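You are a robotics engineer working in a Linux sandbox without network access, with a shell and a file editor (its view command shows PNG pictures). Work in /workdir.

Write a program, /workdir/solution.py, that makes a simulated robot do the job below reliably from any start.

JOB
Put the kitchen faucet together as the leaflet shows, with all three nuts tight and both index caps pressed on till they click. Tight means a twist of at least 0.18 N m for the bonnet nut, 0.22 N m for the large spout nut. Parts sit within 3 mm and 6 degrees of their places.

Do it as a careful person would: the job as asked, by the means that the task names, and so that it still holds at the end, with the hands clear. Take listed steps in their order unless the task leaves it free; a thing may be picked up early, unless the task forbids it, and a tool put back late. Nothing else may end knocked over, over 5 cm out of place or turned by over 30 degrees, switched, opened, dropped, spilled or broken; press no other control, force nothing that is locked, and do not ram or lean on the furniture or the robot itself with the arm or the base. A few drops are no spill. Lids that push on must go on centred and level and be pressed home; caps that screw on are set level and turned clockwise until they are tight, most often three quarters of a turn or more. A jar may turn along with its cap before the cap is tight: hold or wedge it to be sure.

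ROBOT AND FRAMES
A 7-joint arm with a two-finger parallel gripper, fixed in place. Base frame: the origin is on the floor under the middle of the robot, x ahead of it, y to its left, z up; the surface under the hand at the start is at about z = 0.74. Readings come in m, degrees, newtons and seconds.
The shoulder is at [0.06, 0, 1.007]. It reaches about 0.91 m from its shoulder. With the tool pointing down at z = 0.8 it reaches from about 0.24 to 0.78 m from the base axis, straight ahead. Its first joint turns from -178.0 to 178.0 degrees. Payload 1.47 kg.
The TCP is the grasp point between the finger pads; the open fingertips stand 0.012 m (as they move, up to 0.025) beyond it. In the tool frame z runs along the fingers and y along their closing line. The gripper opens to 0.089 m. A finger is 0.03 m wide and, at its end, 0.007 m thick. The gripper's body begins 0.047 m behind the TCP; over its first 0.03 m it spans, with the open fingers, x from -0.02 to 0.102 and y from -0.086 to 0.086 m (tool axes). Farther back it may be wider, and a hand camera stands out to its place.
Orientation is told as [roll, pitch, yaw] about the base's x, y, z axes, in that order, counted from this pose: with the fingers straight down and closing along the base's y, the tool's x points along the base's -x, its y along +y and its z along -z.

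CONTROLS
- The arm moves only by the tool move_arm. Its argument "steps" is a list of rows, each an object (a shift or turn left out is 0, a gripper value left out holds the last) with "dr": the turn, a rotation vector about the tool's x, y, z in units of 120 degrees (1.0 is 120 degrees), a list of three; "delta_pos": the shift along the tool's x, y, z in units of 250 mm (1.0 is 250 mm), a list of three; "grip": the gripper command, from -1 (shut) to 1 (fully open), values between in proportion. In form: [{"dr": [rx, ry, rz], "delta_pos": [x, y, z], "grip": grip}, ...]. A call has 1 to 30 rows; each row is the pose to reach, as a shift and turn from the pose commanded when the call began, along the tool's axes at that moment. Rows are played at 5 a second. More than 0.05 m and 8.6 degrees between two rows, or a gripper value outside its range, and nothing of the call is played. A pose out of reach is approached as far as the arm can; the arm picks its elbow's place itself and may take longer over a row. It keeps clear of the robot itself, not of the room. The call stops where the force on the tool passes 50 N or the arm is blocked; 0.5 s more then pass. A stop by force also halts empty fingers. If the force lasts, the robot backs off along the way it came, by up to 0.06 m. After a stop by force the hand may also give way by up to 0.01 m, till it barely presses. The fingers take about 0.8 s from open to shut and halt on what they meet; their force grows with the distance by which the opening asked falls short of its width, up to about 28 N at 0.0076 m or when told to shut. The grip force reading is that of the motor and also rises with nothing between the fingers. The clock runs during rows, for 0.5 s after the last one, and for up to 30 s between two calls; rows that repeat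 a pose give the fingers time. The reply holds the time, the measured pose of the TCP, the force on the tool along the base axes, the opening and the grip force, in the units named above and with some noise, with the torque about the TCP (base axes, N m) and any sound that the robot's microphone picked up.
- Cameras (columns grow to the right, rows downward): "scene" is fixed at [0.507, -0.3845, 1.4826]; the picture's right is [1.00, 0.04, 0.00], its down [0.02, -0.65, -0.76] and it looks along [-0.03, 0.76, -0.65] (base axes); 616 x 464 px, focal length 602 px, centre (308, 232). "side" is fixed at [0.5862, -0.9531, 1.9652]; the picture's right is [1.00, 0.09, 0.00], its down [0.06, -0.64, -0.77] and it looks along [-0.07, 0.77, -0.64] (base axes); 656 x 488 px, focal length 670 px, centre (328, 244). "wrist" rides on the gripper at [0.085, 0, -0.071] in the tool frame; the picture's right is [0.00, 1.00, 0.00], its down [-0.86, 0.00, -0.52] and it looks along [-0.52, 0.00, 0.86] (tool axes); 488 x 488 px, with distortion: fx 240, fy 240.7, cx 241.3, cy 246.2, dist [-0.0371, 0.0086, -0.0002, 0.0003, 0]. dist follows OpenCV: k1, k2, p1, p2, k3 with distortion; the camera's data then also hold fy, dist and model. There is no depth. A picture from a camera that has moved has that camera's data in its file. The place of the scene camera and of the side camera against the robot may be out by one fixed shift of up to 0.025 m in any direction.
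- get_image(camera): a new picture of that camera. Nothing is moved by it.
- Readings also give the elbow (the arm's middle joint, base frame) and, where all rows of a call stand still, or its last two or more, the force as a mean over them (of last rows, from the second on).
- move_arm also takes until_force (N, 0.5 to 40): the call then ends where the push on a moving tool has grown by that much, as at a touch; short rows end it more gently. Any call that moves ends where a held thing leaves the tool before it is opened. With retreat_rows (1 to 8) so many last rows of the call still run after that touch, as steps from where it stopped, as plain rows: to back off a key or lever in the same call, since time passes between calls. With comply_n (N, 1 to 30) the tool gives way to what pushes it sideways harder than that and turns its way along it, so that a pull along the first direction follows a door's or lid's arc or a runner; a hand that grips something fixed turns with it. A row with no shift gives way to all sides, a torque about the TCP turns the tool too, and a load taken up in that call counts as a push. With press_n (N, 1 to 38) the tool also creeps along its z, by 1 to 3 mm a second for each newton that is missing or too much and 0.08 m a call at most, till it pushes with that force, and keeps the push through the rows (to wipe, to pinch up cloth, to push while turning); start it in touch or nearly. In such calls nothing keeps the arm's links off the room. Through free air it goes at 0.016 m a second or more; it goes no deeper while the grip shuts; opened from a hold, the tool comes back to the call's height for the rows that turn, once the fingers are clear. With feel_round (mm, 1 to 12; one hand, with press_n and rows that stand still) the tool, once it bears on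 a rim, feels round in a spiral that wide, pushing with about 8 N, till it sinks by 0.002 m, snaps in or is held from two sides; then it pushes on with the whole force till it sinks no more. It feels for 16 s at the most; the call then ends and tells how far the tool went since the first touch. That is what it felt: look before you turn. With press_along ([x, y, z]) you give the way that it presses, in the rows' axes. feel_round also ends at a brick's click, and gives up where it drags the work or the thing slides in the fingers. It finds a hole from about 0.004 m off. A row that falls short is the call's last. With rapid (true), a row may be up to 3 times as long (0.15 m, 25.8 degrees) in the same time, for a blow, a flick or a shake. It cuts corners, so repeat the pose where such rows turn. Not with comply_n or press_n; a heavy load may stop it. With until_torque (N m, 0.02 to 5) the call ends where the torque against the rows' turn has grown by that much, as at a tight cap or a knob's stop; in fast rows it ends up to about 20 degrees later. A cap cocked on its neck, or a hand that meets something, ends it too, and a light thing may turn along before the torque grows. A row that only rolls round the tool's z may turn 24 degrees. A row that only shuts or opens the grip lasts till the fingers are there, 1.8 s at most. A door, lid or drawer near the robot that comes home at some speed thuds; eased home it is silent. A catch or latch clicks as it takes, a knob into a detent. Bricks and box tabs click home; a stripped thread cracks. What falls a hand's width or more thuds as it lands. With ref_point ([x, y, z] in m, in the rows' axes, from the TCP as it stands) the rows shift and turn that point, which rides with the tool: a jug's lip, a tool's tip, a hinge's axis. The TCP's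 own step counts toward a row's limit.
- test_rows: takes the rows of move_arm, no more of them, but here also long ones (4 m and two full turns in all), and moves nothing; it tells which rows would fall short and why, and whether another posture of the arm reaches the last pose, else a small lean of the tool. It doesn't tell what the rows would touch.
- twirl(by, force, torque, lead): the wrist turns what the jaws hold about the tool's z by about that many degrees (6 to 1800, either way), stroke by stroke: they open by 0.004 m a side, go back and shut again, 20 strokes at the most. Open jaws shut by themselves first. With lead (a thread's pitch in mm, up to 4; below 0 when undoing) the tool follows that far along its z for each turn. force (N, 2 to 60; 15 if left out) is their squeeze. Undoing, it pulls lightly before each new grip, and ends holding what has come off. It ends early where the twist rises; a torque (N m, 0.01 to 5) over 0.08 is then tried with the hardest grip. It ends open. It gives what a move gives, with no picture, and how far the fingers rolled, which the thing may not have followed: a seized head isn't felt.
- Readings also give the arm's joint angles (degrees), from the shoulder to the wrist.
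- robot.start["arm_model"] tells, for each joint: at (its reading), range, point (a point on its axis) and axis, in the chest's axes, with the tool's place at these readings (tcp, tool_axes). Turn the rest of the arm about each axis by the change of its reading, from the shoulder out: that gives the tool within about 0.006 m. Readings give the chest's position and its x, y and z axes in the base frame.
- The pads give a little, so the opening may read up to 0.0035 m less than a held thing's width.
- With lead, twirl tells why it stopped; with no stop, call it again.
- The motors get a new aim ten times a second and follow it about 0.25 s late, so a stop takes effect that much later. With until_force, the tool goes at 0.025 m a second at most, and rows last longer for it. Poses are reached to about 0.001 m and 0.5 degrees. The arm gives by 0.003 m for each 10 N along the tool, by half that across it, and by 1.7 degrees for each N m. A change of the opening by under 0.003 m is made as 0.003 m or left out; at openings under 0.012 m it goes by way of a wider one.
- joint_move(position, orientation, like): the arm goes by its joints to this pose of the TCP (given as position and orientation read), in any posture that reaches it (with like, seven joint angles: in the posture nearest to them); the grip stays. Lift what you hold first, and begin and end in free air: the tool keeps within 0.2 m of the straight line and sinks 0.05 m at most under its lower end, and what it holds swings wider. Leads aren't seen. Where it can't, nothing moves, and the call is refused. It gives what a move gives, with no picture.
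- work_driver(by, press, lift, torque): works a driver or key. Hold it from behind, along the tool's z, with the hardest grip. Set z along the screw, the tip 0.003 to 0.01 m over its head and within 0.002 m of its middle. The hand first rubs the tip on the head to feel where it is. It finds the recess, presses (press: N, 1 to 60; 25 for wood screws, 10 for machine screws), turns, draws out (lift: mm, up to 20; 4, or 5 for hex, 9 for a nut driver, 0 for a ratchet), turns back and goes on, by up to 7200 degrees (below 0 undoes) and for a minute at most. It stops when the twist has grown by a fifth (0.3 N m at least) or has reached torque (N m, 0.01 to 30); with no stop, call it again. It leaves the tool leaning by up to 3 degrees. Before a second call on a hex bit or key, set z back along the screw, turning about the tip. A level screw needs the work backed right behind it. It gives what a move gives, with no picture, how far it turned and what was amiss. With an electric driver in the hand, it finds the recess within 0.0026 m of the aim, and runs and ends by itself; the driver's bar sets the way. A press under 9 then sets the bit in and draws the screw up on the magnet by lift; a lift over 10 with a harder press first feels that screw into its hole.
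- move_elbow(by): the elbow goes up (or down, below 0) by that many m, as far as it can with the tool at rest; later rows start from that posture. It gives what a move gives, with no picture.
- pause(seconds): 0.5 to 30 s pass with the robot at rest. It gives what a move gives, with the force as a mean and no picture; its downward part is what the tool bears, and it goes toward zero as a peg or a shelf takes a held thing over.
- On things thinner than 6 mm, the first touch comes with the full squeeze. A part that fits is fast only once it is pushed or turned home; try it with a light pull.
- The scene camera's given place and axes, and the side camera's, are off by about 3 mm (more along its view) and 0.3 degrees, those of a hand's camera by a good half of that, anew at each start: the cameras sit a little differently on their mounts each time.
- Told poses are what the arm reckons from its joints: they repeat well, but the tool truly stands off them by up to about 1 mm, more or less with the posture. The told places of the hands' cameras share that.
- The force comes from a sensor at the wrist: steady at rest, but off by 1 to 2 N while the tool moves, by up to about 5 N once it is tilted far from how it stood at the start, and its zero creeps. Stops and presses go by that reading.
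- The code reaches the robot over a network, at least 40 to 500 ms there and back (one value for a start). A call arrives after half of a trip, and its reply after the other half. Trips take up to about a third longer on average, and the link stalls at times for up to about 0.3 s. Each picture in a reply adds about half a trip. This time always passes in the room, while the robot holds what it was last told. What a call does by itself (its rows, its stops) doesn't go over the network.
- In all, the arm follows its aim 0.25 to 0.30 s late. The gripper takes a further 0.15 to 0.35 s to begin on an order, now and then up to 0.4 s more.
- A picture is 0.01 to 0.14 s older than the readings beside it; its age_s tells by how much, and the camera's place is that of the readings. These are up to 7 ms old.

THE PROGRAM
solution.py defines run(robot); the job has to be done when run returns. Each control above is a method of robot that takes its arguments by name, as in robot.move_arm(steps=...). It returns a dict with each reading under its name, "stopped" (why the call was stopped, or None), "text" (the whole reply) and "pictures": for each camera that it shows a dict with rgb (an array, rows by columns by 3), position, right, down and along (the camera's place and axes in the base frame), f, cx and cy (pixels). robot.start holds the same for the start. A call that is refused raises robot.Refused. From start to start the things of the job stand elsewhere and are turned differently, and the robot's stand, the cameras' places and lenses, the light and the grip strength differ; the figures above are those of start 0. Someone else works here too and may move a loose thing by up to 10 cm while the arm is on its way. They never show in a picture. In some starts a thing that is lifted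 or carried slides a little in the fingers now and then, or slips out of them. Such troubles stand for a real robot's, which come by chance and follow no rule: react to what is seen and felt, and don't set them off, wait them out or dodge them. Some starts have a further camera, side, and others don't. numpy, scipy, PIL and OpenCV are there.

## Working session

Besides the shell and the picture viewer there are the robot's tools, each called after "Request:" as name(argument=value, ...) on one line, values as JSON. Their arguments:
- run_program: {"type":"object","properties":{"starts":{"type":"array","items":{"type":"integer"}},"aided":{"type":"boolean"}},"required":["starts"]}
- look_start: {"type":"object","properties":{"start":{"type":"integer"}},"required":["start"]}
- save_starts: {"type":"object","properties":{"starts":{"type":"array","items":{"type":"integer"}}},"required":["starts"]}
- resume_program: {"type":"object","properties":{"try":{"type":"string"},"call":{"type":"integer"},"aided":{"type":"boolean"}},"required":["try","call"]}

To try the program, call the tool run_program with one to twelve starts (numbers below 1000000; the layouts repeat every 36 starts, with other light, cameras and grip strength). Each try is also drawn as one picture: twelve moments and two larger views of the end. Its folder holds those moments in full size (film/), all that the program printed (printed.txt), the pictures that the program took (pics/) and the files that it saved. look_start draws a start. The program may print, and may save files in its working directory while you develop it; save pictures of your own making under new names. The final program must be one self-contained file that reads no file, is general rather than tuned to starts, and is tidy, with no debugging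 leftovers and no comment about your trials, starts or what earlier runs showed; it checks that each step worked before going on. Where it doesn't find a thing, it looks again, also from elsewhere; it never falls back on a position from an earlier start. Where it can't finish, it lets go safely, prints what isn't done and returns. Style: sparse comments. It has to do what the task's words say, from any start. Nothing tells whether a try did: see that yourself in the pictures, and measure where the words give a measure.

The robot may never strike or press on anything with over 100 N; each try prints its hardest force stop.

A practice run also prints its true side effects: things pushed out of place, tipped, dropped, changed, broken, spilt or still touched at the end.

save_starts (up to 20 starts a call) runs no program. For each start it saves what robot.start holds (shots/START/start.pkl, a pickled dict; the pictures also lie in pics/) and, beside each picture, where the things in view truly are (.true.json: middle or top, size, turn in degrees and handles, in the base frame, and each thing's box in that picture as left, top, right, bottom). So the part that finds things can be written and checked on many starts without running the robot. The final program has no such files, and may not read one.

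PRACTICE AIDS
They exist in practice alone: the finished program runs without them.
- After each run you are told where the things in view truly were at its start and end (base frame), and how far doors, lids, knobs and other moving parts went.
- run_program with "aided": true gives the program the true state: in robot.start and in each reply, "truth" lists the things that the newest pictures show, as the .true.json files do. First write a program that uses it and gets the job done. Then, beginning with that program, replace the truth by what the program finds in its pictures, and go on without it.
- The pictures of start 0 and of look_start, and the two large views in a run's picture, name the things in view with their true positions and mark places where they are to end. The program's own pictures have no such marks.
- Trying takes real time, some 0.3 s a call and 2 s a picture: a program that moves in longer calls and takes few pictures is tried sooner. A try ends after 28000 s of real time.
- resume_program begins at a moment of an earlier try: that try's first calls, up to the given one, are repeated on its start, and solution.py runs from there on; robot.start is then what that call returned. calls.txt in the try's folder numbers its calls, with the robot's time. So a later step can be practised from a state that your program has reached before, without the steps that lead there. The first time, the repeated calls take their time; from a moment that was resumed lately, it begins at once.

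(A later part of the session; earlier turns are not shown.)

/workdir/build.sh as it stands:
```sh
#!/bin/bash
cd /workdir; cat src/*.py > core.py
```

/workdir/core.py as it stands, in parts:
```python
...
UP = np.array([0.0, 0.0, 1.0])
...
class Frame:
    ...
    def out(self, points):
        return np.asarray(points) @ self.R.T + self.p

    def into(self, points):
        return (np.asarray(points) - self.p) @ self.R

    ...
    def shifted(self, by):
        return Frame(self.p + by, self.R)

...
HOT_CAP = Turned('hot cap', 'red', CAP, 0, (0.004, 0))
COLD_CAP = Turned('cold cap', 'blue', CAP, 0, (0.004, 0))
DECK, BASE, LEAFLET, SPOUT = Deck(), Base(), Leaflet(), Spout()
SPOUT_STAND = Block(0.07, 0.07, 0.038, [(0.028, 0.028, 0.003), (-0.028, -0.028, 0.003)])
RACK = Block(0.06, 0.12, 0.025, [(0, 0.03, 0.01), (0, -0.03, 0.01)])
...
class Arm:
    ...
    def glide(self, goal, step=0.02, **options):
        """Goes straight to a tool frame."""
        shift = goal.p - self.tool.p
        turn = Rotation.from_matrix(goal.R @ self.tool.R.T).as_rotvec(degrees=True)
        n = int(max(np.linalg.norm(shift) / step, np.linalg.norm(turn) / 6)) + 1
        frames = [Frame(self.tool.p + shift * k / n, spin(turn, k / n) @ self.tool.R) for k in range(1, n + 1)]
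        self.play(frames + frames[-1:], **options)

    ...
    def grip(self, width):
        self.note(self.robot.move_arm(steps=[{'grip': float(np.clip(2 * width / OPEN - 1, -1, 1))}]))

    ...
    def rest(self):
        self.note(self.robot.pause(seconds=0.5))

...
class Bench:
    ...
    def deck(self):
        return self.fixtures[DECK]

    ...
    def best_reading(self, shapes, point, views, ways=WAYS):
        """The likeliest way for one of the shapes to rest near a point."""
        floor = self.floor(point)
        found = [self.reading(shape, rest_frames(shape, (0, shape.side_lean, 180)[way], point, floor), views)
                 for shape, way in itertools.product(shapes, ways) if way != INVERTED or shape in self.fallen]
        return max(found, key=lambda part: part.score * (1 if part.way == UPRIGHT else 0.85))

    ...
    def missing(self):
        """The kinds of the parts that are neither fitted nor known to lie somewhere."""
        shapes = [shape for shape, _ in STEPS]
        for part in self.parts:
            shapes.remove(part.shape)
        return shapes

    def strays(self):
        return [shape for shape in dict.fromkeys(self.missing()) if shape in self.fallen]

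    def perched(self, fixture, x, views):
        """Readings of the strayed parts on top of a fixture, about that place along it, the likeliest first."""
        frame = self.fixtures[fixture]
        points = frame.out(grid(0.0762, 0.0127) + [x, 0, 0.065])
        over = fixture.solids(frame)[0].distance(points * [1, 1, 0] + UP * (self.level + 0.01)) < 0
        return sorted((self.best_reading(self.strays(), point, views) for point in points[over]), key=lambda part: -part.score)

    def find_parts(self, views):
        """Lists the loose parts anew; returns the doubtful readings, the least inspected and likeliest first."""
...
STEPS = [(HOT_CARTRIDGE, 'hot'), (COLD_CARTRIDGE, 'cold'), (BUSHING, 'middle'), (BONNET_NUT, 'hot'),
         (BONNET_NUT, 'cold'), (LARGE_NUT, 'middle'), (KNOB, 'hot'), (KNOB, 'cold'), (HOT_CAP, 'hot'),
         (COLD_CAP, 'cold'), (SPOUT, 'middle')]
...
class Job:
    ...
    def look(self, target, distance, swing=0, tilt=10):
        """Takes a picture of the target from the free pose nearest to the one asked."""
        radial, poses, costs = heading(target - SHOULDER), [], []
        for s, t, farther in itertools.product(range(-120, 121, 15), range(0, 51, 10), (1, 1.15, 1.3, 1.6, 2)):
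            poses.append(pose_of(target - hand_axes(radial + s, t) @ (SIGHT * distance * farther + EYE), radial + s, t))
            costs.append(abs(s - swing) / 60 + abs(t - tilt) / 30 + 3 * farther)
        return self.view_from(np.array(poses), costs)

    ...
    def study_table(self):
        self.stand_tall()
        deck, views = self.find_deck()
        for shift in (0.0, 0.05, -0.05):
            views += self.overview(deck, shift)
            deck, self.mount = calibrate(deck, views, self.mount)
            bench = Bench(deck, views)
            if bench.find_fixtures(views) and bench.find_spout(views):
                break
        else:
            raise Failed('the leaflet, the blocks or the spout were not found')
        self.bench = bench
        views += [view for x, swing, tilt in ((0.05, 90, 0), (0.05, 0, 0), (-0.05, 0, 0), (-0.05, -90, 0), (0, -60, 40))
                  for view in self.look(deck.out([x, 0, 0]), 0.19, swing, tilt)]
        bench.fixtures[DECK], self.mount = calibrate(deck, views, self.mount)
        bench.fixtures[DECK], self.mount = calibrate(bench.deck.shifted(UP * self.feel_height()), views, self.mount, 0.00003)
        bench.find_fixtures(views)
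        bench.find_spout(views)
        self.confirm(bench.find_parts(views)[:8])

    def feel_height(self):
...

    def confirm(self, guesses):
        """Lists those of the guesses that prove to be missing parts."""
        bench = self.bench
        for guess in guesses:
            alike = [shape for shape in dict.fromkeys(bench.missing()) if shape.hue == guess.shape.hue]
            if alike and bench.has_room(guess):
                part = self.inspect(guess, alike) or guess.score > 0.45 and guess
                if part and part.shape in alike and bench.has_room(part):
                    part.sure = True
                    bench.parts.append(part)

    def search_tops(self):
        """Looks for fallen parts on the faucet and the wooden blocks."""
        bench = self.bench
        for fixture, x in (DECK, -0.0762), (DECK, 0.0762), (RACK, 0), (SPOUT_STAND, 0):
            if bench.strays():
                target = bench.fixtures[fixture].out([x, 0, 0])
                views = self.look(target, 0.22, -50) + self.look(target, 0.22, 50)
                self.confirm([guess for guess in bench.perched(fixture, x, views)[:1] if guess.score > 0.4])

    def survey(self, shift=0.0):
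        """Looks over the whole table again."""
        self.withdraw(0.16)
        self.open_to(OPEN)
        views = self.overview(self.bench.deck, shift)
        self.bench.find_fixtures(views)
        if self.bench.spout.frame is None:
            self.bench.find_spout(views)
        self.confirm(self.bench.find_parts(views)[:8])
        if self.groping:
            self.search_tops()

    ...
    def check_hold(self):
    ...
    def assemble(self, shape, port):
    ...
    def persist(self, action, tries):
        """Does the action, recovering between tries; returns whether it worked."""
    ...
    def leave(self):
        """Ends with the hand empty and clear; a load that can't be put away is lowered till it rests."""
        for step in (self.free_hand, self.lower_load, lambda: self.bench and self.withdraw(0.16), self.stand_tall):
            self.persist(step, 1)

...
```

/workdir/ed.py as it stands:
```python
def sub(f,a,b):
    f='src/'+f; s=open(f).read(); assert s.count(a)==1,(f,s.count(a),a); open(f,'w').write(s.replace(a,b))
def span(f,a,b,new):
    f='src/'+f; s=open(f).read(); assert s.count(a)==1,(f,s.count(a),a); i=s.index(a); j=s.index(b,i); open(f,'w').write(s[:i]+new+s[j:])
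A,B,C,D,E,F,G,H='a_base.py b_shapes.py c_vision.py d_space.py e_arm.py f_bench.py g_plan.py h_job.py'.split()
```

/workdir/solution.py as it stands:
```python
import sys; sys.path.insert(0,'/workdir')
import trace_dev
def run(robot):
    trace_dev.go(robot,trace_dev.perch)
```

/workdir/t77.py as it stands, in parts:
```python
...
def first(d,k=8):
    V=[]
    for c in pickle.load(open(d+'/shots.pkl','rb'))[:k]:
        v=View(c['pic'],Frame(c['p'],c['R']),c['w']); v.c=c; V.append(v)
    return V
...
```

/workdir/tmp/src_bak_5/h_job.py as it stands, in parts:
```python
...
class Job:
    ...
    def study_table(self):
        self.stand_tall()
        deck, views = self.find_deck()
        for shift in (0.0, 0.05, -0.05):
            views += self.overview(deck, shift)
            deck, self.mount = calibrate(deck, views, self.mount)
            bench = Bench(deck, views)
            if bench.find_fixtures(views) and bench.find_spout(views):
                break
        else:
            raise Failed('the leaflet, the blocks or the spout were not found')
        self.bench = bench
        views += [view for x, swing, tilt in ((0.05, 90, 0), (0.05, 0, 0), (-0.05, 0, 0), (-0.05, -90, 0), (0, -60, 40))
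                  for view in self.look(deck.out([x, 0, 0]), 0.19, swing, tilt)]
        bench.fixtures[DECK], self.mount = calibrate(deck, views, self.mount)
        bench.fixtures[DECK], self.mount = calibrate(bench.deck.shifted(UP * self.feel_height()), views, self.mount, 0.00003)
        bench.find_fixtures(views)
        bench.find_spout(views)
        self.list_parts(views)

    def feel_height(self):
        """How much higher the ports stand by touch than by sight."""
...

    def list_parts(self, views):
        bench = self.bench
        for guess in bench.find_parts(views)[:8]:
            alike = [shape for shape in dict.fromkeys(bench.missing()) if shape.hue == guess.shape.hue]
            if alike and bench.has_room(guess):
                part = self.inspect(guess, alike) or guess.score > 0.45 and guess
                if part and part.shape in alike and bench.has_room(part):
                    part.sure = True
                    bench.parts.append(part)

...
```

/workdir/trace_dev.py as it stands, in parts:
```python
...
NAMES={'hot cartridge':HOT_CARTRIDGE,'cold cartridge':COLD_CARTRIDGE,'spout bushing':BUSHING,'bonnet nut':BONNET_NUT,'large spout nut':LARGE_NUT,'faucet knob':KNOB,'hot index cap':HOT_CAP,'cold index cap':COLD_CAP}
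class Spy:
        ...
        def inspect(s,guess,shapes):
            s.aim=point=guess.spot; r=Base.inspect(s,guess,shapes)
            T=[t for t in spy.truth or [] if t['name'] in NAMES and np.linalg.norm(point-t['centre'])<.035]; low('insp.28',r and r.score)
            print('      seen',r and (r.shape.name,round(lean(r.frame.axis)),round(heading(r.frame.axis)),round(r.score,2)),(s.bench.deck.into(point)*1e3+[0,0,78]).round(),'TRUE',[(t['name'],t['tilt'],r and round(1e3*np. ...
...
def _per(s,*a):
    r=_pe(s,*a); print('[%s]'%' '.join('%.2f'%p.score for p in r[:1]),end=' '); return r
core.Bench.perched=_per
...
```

Request:
run_program(starts=[200,201,202,203,204,205], aided=true)

```text
start 200: the program ran to its end; ended at 809 s after 373 calls; force stops 0; side effects: none; picture: runs/038_start200/film.png
truly, at the start (base frame, m): hot cartridge middle [0.346, 0.467, 0.777], turned 15.0 degrees; faucet knob middle [0.481, 0.408, 0.752], turned -163.0 degrees; cold cartridge middle [0.484, 0.624, 0.777], turned -44.0 degrees; faucet knob middle [0.743, 0.158, 0.752], turned -43.0 degrees; spout bushing middle [0.385, 0.359, 0.756], turned -27.0 degrees; gooseneck spout middle [0.816, 0.137, 0.852], turned -45.0 degrees; bonnet nut middle [0.56, 0.275, 0.752], turned 179.0 degrees; hot index cap middle [0.536, 0.379, 0.747], turned 168.0 degrees; bonnet nut middle [0.453, 0.307, 0.752], turned -83.0 degrees; cold index cap middle [0.625, 0.25, 0.747], turned 83.0 degrees; large spout nut middle [0.636, 0.173, 0.751], turned -140.0 degrees
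truly, at the end (base frame, m): hot cartridge middle [0.575, 0.436, 0.831], turned 1.0 degrees; faucet knob middle [0.389, 0.398, 0.752], turned 159.0 degrees; cold cartridge middle [0.718, 0.291, 0.831], turned -74.0 degrees; faucet knob middle [0.743, 0.158, 0.752], turned -43.0 degrees; spout bushing middle [0.508, 0.476, 0.755], turned -7.0 degrees; gooseneck spout middle [0.816, 0.137, 0.852], turned -45.0 degrees; bonnet nut middle [0.53, 0.256, 0.752], turned 179.0 degrees; hot index cap middle [0.725, 0.06, 0.747], turned 73.0 degrees; bonnet nut middle [0.453, 0.307, 0.752], turned -83.0 degrees; cold index cap middle [0.521, 0.512, 0.749], turned 95.0 degrees; large spout nut middle [0.441, 0.579, 0.777], turned -138.0 degrees
truly, parts that move: vise jaw slides from 0 (shut) to 33 (open) mm: 0 at the start, 0 to 0 on the way, 0 at the end; vise crank turns from 0 (shut) to 1980 (open) degrees: 0 at the start, 0 to 0 on the way, 0 at the end
height -0.8 -> 0.8182
-- bonnet nut #113 (array([-70., -20.,  61.]), 0) UP [0.57] cpu 18 err 1.8 tilt 0 taken
-- hot cap #159 (array([-48., -27.,  56.]), 0) UP [0.87] cpu 8 err 1.6 tilt 0 taken
-- bushing #208 (array([-178.,  -20.,   14.]), 80)  
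-- knob #241 (array([-294.,    9.,   37.]), 0) UP [0.32] [0.30] [0.70] cpu 29 err 0.9 tilt 0 taken
-- large nut #291 (array([-297.,    4.,   36.]), 0) UP [0.51] cpu 23 err 297.9 tilt 63 FAIL the large nut was not gripped properly [#314 pick]
-- cold cap #351 (array([-193.,   14.,    8.]), 89)  
calls 373 time 809 cpu 183 pics 104 {'base.47': 0.76, 'insp.28': 0.29, 'again.18': 0.35, 'still.22': 0.3}

start 201: the program ran to its end; ended at 1096 s after 461 calls; force stops 0; side effects: none; picture: runs/038_start201/film.png
truly, at the start (base frame, m): hot cartridge middle [0.601, 0.421, 0.777], turned -18.0 degrees; faucet knob middle [0.629, 0.251, 0.752], turned 156.0 degrees; cold cartridge middle [0.502, 0.227, 0.777], turned -34.0 degrees; faucet knob middle [0.445, -0.206, 0.752], turned -154.0 degrees; spout bushing middle [0.52, 0.119, 0.756], turned -5.0 degrees; gooseneck spout middle [0.574, -0.23, 0.852], turned -90.0 degrees; bonnet nut middle [0.467, 0.31, 0.752], turned -134.0 degrees; hot index cap middle [0.474, 0.056, 0.747], turned 162.0 degrees; bonnet nut middle [0.713, -0.195, 0.752], turned -20.0 degrees; cold index cap middle [0.562, -0.166, 0.747], turned 160.0 degrees; large spout nut middle [0.442, -0.002, 0.751], turned -176.0 degrees; faucet leaflet middle [0.79, 0.095, 0.873], turned -90.0 degrees
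truly, at the end (base frame, m): hot cartridge middle [0.615, 0.152, 0.831], turned -42.0 degrees; faucet knob middle [0.629, 0.251, 0.752], turned 156.0 degrees; cold cartridge middle [0.615, -0.051, 0.831], turned -66.0 degrees; faucet knob middle [0.481, 0.131, 0.752], turned 50.0 degrees; spout bushing middle [0.661, 0.313, 0.755], turned 42.0 degrees; gooseneck spout middle [0.574, -0.23, 0.852], turned -90.0 degrees; bonnet nut middle [0.489, 0.233, 0.758], turned -159.0 degrees; hot index cap middle [0.645, 0.211, 0.749], turned -87.0 degrees; bonnet nut middle [0.727, -0.28, 0.752], turned -18.0 degrees; cold index cap middle [0.457, 0.03, 0.747], turned -54.0 degrees; large spout nut middle [0.469, -0.086, 0.762], turned 51.0 degrees
truly, parts that move: vise jaw slides from 0 (shut) to 33 (open) mm: 0 at the start, 0 to 0 on the way, 0 at the end; vise crank turns from 0 (shut) to 1980 (open) degrees: 0 at the start, 0 to 0 on the way, 0 at the end
height -0.4 -> 0.8184
-- bonnet nut #126 (array([-51.,  -6.,  62.]), 180) UP [0.55] cpu 19 err 1.5 tilt 179 taken
-- hot cap #175 (array([-162.,   31.,    9.]), 89)  
-- bushing #242 (array([-264.,   46.,   15.]), 80)  
-- knob #306 (array([ 54., -20.,  62.]), 0) UP [0.40] [0.64] cpu 26 err 2.2 tilt 0 taken
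FAIL the large nut slipped out of the fingers
-- cold cap #419 (array([-261.,  -57.,   33.]), 0) UP [0.03] [0.43] [0.88] cpu 19 err 1.7 tilt 0 taken
calls 461 time 1095 cpu 200 pics 134 {'base.47': 0.72, 'insp.28': 0.51, 'again.18': 0.38, 'still.22': 0.34}

start 202: the program ran to its end; ended at 948 s after 443 calls; force stops 0; side effects: none; picture: runs/038_start202/film.png
truly, at the start (base frame, m): hot cartridge middle [0.233, 0.675, 0.777], turned 117.0 degrees; faucet knob middle [0.097, 0.591, 0.752], turned 71.0 degrees; cold cartridge middle [0.217, 0.485, 0.777], turned 115.0 degrees; faucet knob middle [0.624, 0.434, 0.752], turned -65.0 degrees; spout bushing middle [0.421, 0.391, 0.756], turned 8.0 degrees; gooseneck spout middle [0.73, 0.474, 0.852], turned 0.0 degrees; bonnet nut middle [0.262, 0.374, 0.752], turned -80.0 degrees; hot index cap middle [0.346, 0.393, 0.747], turned 18.0 degrees; bonnet nut middle [0.501, 0.344, 0.752], turned 94.0 degrees; cold index cap middle [0.686, 0.447, 0.747], turned 1.0 degrees; large spout nut middle [0.514, 0.436, 0.751], turned -93.0 degrees
truly, at the end (base frame, m): hot cartridge middle [0.349, 0.515, 0.831], turned -161.0 degrees; faucet knob middle [0.097, 0.591, 0.752], turned 71.0 degrees; cold cartridge middle [0.552, 0.515, 0.831], turned 90.0 degrees; faucet knob middle [0.395, 0.382, 0.752], turned 132.0 degrees; spout bushing middle [0.392, 0.58, 0.771], turned -24.0 degrees; gooseneck spout middle [0.73, 0.474, 0.852], turned 0.0 degrees; bonnet nut middle [0.245, 0.356, 0.752], turned -28.0 degrees; hot index cap middle [0.285, 0.476, 0.747], turned -37.0 degrees; bonnet nut middle [0.501, 0.344, 0.752], turned 94.0 degrees; cold index cap middle [0.034, 0.471,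 0.747], turned 155.0 degrees; large spout nut middle [0.594, 0.381, 0.751], turned -174.0 degrees
truly, parts that move: vise jaw slides from 0 (shut) to 33 (open) mm: 0 at the start, 0 to 0 on the way, 0 at the end; vise crank turns from 0 (shut) to 1980 (open) degrees: 0 at the start, 0 to 0 on the way, 0 at the end
height -0.5 -> 0.8179
-- bonnet nut #118 (array([-268.,  -12.,   38.]), 0) UP [0.38] [0.37] [0.69] cpu 43 err 2.2 tilt 0 taken
-- hot cap #169 (array([-166.,  -38.,    7.]), 0)  
-- bushing #202 (array([-59.,  66.,  31.]), 120) UP [0.48] cpu 11 err 108.9 tilt 80 FAIL the bushing was not gripped properly [#221 pick]
-- knob #284 (array([-306.,  -47.,   38.]), 0) UP [0.43] [0.45] [0.61] cpu 39 err 1.6 tilt 0 taken
-- large nut #356 (array([53.,  8., 61.]), 0) UP [0.43] [0.62] cpu 41 err 1.1 tilt 0 taken
-- cold cap #416 (array([-417.,  -43.,    7.]), 0)  
calls 443 time 948 cpu 253 pics 132 {'base.47': 0.71, 'insp.28': 0.53, 'again.18': 0.23, 'still.22': 0.37}

start 203: the program ran to its end; ended at 1070 s after 524 calls; force stops 0; side effects: none; picture: runs/038_start203/film.png
truly, at the start (base frame, m): hot cartridge middle [0.423, 0.445, 0.777], turned -78.0 degrees; faucet knob middle [0.271, 0.533, 0.752], turned 63.0 degrees; cold cartridge middle [0.517, 0.656, 0.777], turned -113.0 degrees; faucet knob middle [0.568, 0.273, 0.752], turned -141.0 degrees; spout bushing middle [0.547, 0.351, 0.756], turned -58.0 degrees; gooseneck spout middle [0.78, 0.172, 0.852], turned -45.0 degrees; bonnet nut middle [0.402, 0.507, 0.752], turned 42.0 degrees; hot index cap middle [0.67, 0.131, 0.747], turned 2.0 degrees; bonnet nut middle [0.688, 0.21, 0.752], turned -121.0 degrees; cold index cap middle [0.508, 0.29, 0.747], turned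 -113.0 degrees; large spout nut middle [0.375, 0.391, 0.751], turned 41.0 degrees
truly, at the end (base frame, m): hot cartridge middle [0.54, 0.472, 0.831], turned -37.0 degrees; faucet knob middle [0.692, 0.102, 0.752], turned -166.0 degrees; cold cartridge middle [0.683, 0.328, 0.831], turned -151.0 degrees; faucet knob middle [0.568, 0.273, 0.752], turned -141.0 degrees; spout bushing middle [0.696, 0.397, 0.776], turned -156.0 degrees; gooseneck spout middle [0.78, 0.172, 0.852], turned -45.0 degrees; bonnet nut middle [0.402, 0.507, 0.752], turned 42.0 degrees; hot index cap middle [0.416, 0.353, 0.747], turned 83.0 degrees; bonnet nut middle [0.443, 0.63, 0.758], turned -45.0 degrees; cold index cap middle [0.463, 0.471, 0.747], turned -38.0 degrees; large spout nut middle [0.46, 0.38, 0.751], turned 111.0 degrees
truly, parts that move: vise jaw slides from 0 (shut) to 33 (open) mm: 0 at the start, 0 to 0 on the way, 0 at the end; vise crank turns from 0 (shut) to 1980 (open) degrees: 0 at the start, 0 to 0 on the way, 0 at the end
height -0.1 -> 0.8181
Trouble: the hot cartridge slipped out of the fingers [#55 insert].
Trouble: the hot cartridge is not where it was [#101 fetch].
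-- bonnet nut #225 (array([-282.,   45.,   18.]), 90)  
-- hot cap #261 (array([-262.,  -91.,   33.]), 0) UP [0.44] [0.04] [0.69] cpu 18 err 2.2 tilt 0 taken
-- bushing #317 (array([62., 59., 36.]), 160) UP [0.40] [0.45] cpu 22 err 21.4 tilt 80 FAIL the bushing cannot be gripped where it lies [#337 pick]
-- knob #380 (array([56., -5., 72.]), 90) UP [0.44] [0.47] cpu 31 err 1.2 tilt 89 taken
-- large nut #447 (array([ -93., -120.,   11.]), 180)  
FAIL the cold cap slipped out of the fingers
calls 524 time 1070 cpu 197 pics 159 {'base.47': 0.69, 'insp.28': 0.37, 'again.18': 0.51, 'still.22': 0.48}

start 204: the program ran to its end; ended at 1280 s after 560 calls; force stops 0; side effects: faucet cold cap on the floor; picture: runs/038_start204/film.png
truly, at the start (base frame, m): hot cartridge middle [0.338, 0.519, 0.777], turned -89.0 degrees; faucet knob middle [0.254, 0.304, 0.752], turned 19.0 degrees; cold cartridge middle [0.44, 0.582, 0.777], turned 158.0 degrees; faucet knob middle [0.507, 0.078, 0.752], turned 43.0 degrees; spout bushing middle [0.394, 0.172, 0.756], turned -147.0 degrees; gooseneck spout middle [0.674, 0.066, 0.852], turned -45.0 degrees; bonnet nut middle [0.463, 0.155, 0.752], turned 38.0 degrees; hot index cap middle [0.418, 0.218, 0.747], turned 117.0 degrees; bonnet nut middle [0.576, 0.109, 0.752], turned 88.0 degrees; cold index cap middle [0.579, -0.02, 0.747], turned 130.0 degrees; large spout nut middle [0.204, 0.428, 0.751], turned -135.0 degrees
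truly, at the end (base frame, m): hot cartridge middle [0.434, 0.365, 0.831], turned -108.0 degrees; faucet knob middle [0.254, 0.304, 0.752], turned 19.0 degrees; cold cartridge middle [0.577, 0.221, 0.831], turned 107.0 degrees; faucet knob middle [0.335, 0.363, 0.752], turned -32.0 degrees; spout bushing middle [0.298, 0.453, 0.782], turned -48.0 degrees; gooseneck spout middle [0.674, 0.066, 0.852], turned -45.0 degrees; bonnet nut middle [0.264, 0.443, 0.778], turned 110.0 degrees; hot index cap middle [0.502, 0.376, 0.749], turned -44.0 degrees; bonnet nut middle [0.576, 0.109, 0.752], turned 88.0 degrees; cold index cap middle [0.648, 0.267, 0.009], turned -8.0 degrees; large spout nut middle [0.279, 0.483, 0.79], turned -64.0 degrees
truly, parts that move: vise jaw slides from 0 (shut) to 33 (open) mm: 0 at the start, 0 to 0 on the way, 0 at the end; vise crank turns from 0 (shut) to 1980 (open) degrees: 0 at the start, 0 to 0 on the way, 0 at the end
height 0.4 -> 0.8184
-- bonnet nut #109 (array([-278.,  -66.,   38.]), 0) UP [0.51] cpu 21 err 206.6 tilt 54 FAIL the bonnet nut was not gripped properly [#135 pick]
-- hot cap #189 (array([-62.,  57.,   9.]), 88)  
-- bushing #246 (array([-262.,  -33.,   42.]), 0) UP [0.50] [0.44] [0.99] cpu 49 err 1.9 tilt 0 FAIL the fingers met something on the way to the bushing [#286 pick]
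-- knob #359 (array([-171.,  -71.,   12.]), 0)  
-- large nut #422 (array([-295.,  -26.,   50.]), 50) UP [0.53] [0.48] cpu 59 err 414.5 tilt 22 FAIL the bonnet nut cannot be gripped where it lies [#445 pick]
FAIL the cold cap slipped out of the fingers
calls 560 time 1280 cpu 312 pics 197 {'base.47': 0.74, 'again.18': 0.33, 'still.22': 0.29, 'insp.28': 0.29}

start 205: the program ran to its end; ended at 1278 s after 485 calls; force stops 0; side effects: none; picture: runs/038_start205/film.png
truly, at the start (base frame, m): hot cartridge middle [0.341, 0.359, 0.777], turned 116.0 degrees; faucet knob middle [0.313, 0.264, 0.752], turned -76.0 degrees; cold cartridge middle [0.323, 0.498, 0.777], turned 31.0 degrees; faucet knob middle [0.601, -0.041, 0.752], turned -30.0 degrees; spout bushing middle [0.53, 0.139, 0.756], turned 44.0 degrees; gooseneck spout middle [0.71, 0.031, 0.852], turned -45.0 degrees; bonnet nut middle [0.398, 0.245, 0.752], turned -49.0 degrees; hot index cap middle [0.499, 0.09, 0.747], turned -17.0 degrees; bonnet nut middle [0.657, 0.07, 0.752], turned -12.0 degrees; cold index cap middle [0.574, 0.101, 0.747], turned 58.0 degrees; large spout nut middle [0.467, 0.17, 0.751], turned 62.0 degrees
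truly, at the end (base frame, m): hot cartridge middle [0.469, 0.33, 0.831], turned 99.0 degrees; faucet knob middle [0.313, 0.264, 0.752], turned -76.0 degrees; cold cartridge middle [0.612, 0.187, 0.831], turned -15.0 degrees; faucet knob middle [0.584, 0.01, 0.752], turned -26.0 degrees; spout bushing middle [0.34, 0.445, 0.778], turned 179.0 degrees; gooseneck spout middle [0.71, 0.031, 0.852], turned -45.0 degrees; bonnet nut middle [0.398, 0.245, 0.752], turned -49.0 degrees; hot index cap middle [0.52, 0.37, 0.749], turned 114.0 degrees; bonnet nut middle [0.298, 0.42, 0.778], turned 145.0 degrees; cold index cap middle [0.303, 0.433, 0.797], turned -176.0 degrees; large spout nut middle [0.467, 0.17, 0.751], turned 62.0 degrees
truly, parts that move: vise jaw slides from 0 (shut) to 33 (open) mm: 0 at the start, 0 to 0 on the way, 0 at the end; vise crank turns from 0 (shut) to 1980 (open) degrees: 0 at the start, 0 to 0 on the way, 0 at the end
height 0.7 -> 0.8185
-- bonnet nut #128 (array([-287.,  -55.,   37.]), 0) UP [0.41] [0.41] [0.40] [0.10] cpu 57 NOT FOUND
-- hot cap #193 (array([-95.,  64.,   8.]), 90)  
-- bushing #268 (array([-275.,  -10.,   37.]), 66) UP [0.40] [0.42] [0.52] cpu 38 err 1.6 tilt 65 FAIL the fingers met something on the way to the bushing [#308 pick]
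FAIL the knob is not under the fingers [#361 still_there]
-- cold cap #442 (array([-293.,  -45.,   56.]), 0) UP [0.42] [0.44] [0.50] [0.02] cpu 90 NOT FOUND
calls 485 time 1278 cpu 324 pics 164 {'base.47': 0.64, 'insp.28': 0.42, 'again.18': 0.46, 'still.22': 0.36}
```

```bash
cd /workdir; for s in 200 201 202 203 204 205; do echo == $s; awk '/> search_tops/{f=1} /> pick|> survey/{f=0} f&&/seen/' runs/038_start$s/log.txt | cut -c1-150; done
```

```text
== 200
      seen ('bonnet nut', 0, 0, np.float64(0.7)) [-71. -19.  62.] TRUE [('bonnet nut', 0, np.float64(1.8))]
      seen ('hot cap', 0, 0, np.float64(0.74)) [-48. -26.  56.] TRUE [('hot index cap', 0, np.float64(1.6))]
      seen ('knob', 0, 0, np.float64(0.51)) [-295.   12.   37.] TRUE [('faucet knob', 0, np.float64(0.9))]
      seen ('large nut', 63, -137, np.float64(0.29)) [-9. 36. 57.] TRUE []
== 201
      seen ('bonnet nut', 180, 26, np.float64(0.58)) [-50.  -7.  62.] TRUE [('bonnet nut', 180, np.float64(1.5))]
      seen None [ 2. 31. 57.] TRUE []
      seen ('knob', 0, 0, np.float64(0.53)) [ 55. -21.  62.] TRUE [('faucet knob', 0, np.float64(2.2))]
      seen None [101.   4.  84.] TRUE [('cold cartridge', 1, None)]
      seen ('cold cap', 0, 0, np.float64(0.76)) [-260.  -58.   31.] TRUE [('cold index cap', 0, np.float64(1.7))]
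== 202
      seen ('bonnet nut', 0, 0, np.float64(0.63)) [-268.  -13.   37.] TRUE [('bonnet nut', 0, np.float64(2.2))]
      seen None [-3. -4. 93.] TRUE []
      seen None [-51.  36.  72.] TRUE []
      seen None [-8. 35. 57.] TRUE []
      seen ('knob', 0, 0, np.float64(0.53)) [-306.  -48.   37.] TRUE [('faucet knob', 0, np.float64(1.6))]
      seen None [-76.  15.  72.] TRUE []
      seen ('large nut', 0, 0, np.float64(0.74)) [54.  8. 61.] TRUE [('large spout nut', 0, np.float64(1.1))]
== 203
      seen None [-98.   7.  87.] TRUE [('hot cartridge', 0, None)]
      seen ('hot cap', 0, 0, np.float64(0.6)) [-262.  -93.   31.] TRUE [('hot index cap', 0, np.float64(2.2))]
      seen None [62. 43. 50.] TRUE [('spout bushing', 160, None)]
      seen None [-37.  35.  57.] TRUE []
      seen ('knob', 90, -47, np.float64(0.39)) [56. -5. 72.] TRUE [('faucet knob', 90, np.float64(1.2))]
== 204
      seen ('bonnet nut', 54, -134, np.float64(0.29)) [-98.  38.  53.] TRUE []
      seen ('bonnet nut', 50, -136, np.float64(0.32)) [-87.  38.  53.] TRUE []
      seen None [ 7. 31. 50.] TRUE []
      seen ('bushing', 0, 0, np.float64(0.77)) [-261.  -35.   41.] TRUE [('spout bushing', 0, np.float64(1.9))]
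      seen ('large nut', 133, 45, np.float64(0.31)) [-89.  36.  57.] TRUE []
      seen ('bonnet nut', 23, 75, np.float64(0.48)) [106.  -4.  62.] TRUE [('cold cartridge', 1, np.float64(71.3))]
== 205
      seen None [-99.  39.  53.] TRUE []
      seen None [30. 15. 68.] TRUE []
      seen None [24. 10. 65.] TRUE []
      seen ('bushing', 65, -75, np.float64(0.72)) [-275.  -10.   40.] TRUE [('spout bushing', 66, np.float64(1.6))]
      seen None [-21.  -7.  65.] TRUE []
      seen None [ 8. -5. 93.] TRUE []
      seen ('bushing', 66, -74, np.float64(0.7)) [-275.  -10.   40.] TRUE [('spout bushing', 66, np.float64(1.7))]
```

```bash
cd /workdir; cat > /tmp/e3.py <<'EOF'
from ed import *
sub(F,'"""Readings of the strayed parts on top of a fixture, about that place along it, the likeliest first."""','"""The likeliest reading of a strayed part on top of a fixture, about that place along it."""')
sub(F,"return sorted((self.best_reading(self.strays(), point, views) for point in points[over]), key=lambda part: -part.score)",
      "return max((self.best_reading(self.strays(), point, views) for point in points[over]), key=lambda part: part.score)")
span(H,"    def confirm(self, guesses):","            alike = ","""    def list_parts(self, views):
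        bench = self.bench
        for guess in bench.find_parts(views)[:8]:
""")
span(H,"    def search_tops(self):","    def survey(","""    def search_tops(self):
        \"\"\"Looks for fallen parts on the faucet and the wooden blocks.\"\"\"
        bench, guesses = self.bench, []
        for fixture, x in (DECK, -0.0762), (DECK, 0.0762), (RACK, 0), (SPOUT_STAND, 0):
            target = bench.fixtures[fixture].out([x, 0, 0])
            guesses.append(bench.perched(fixture, x, self.look(target, 0.22, -50) + self.look(target, 0.22, 50)))
        for guess in sorted(guesses, key=lambda guess: -guess.score):
            part = guess.shape in bench.missing() and self.inspect(guess, [guess.shape])
            if part and part.score > 0.37:
                bench.parts.append(part)

""")
sub(H,"""        self.confirm(bench.find_parts(views)[:8])
""","""        self.list_parts(views)
""")
sub(H,"""        self.confirm(self.bench.find_parts(views)[:8])
        if self.groping:
""","""        self.list_parts(views)
        if self.groping and self.bench.strays():
""")
EOF
PYTHONPATH=/workdir python3 /tmp/e3.py; ./build.sh; sed -i "s/print('\[%s\]'%' '.join('%.2f'%p.score for p in r\[:1\]),end=' ')/print('[%.2f]'%r.score,end=' ')/" trace_dev.py; cat >> trace_dev.py <<'EOF'

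def portdrops(job):
    """the whole job, with parts let go once right over or near their ports"""
    spy=job.robot; rng=np.random.default_rng(int(abs(spy.start['pictures']['scene']['position'][0])*1e6)); job.study_table(); job.persist(job.clear_ways,4); B=job.bench; arm=job.arm
    sink=job.sink; todo=[0]
    def dropping(seat,travel,push,light):
        if todo[0]:
            todo[0]=0; kind=rng.choice(['hover','near','low']); sh=job.held.shape
            if kind=='near': arm.glide(arm.tool.shifted(B.deck.R@[rng.uniform(-.02,.02),rng.uniform(-.025,0),.003]))
            if kind=='low' or sh in(HOT_CAP,COLD_CAP) and rng.uniform()<.6:
                arm.glide(seat.shifted(UP*(travel+.002)+(sh in(HOT_CAP,COLD_CAP))*np.r_[rng.normal(0,.005,2),0]),until_force=2); kind='low'
            print(kind,end=' '); arm.grip(arm.width+.008); arm.rest(); arm.glide(arm.tool.shifted(UP*.03)); arm.grip(0); job.check_hold()
        sink(seat,travel,push,light)
    job.sink=dropping
    for shape,port in STEPS[:-1]:
        todo[0]=rng.uniform()<(.9 if shape in(HOT_CAP,COLD_CAP) else .45); t0=spy.n
        if todo[0]: print('--',shape.name,port,end=': ')
        ok=job.persist(lambda:job.assemble(shape,port),6)
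        if job.misses: print('ok' if ok else 'FAILED',spy.n-t0)
        if not ok:
            name=[k for k,v in NAMES.items() if v is shape][0]; job.persist(job.free_hand,1); job.look(B.port(port),.25)
            print([((B.deck.into(t['centre'])*1e3+[0,0,78]).round(),round(t['tilt'])) for t in spy.truth if t['name']==name])
            break
    job.leave()
EOF
sed -i 's/trace_dev.perch/trace_dev.portdrops/' solution.py; python3 -c "import trace_dev"
```

```text
(no output)
```

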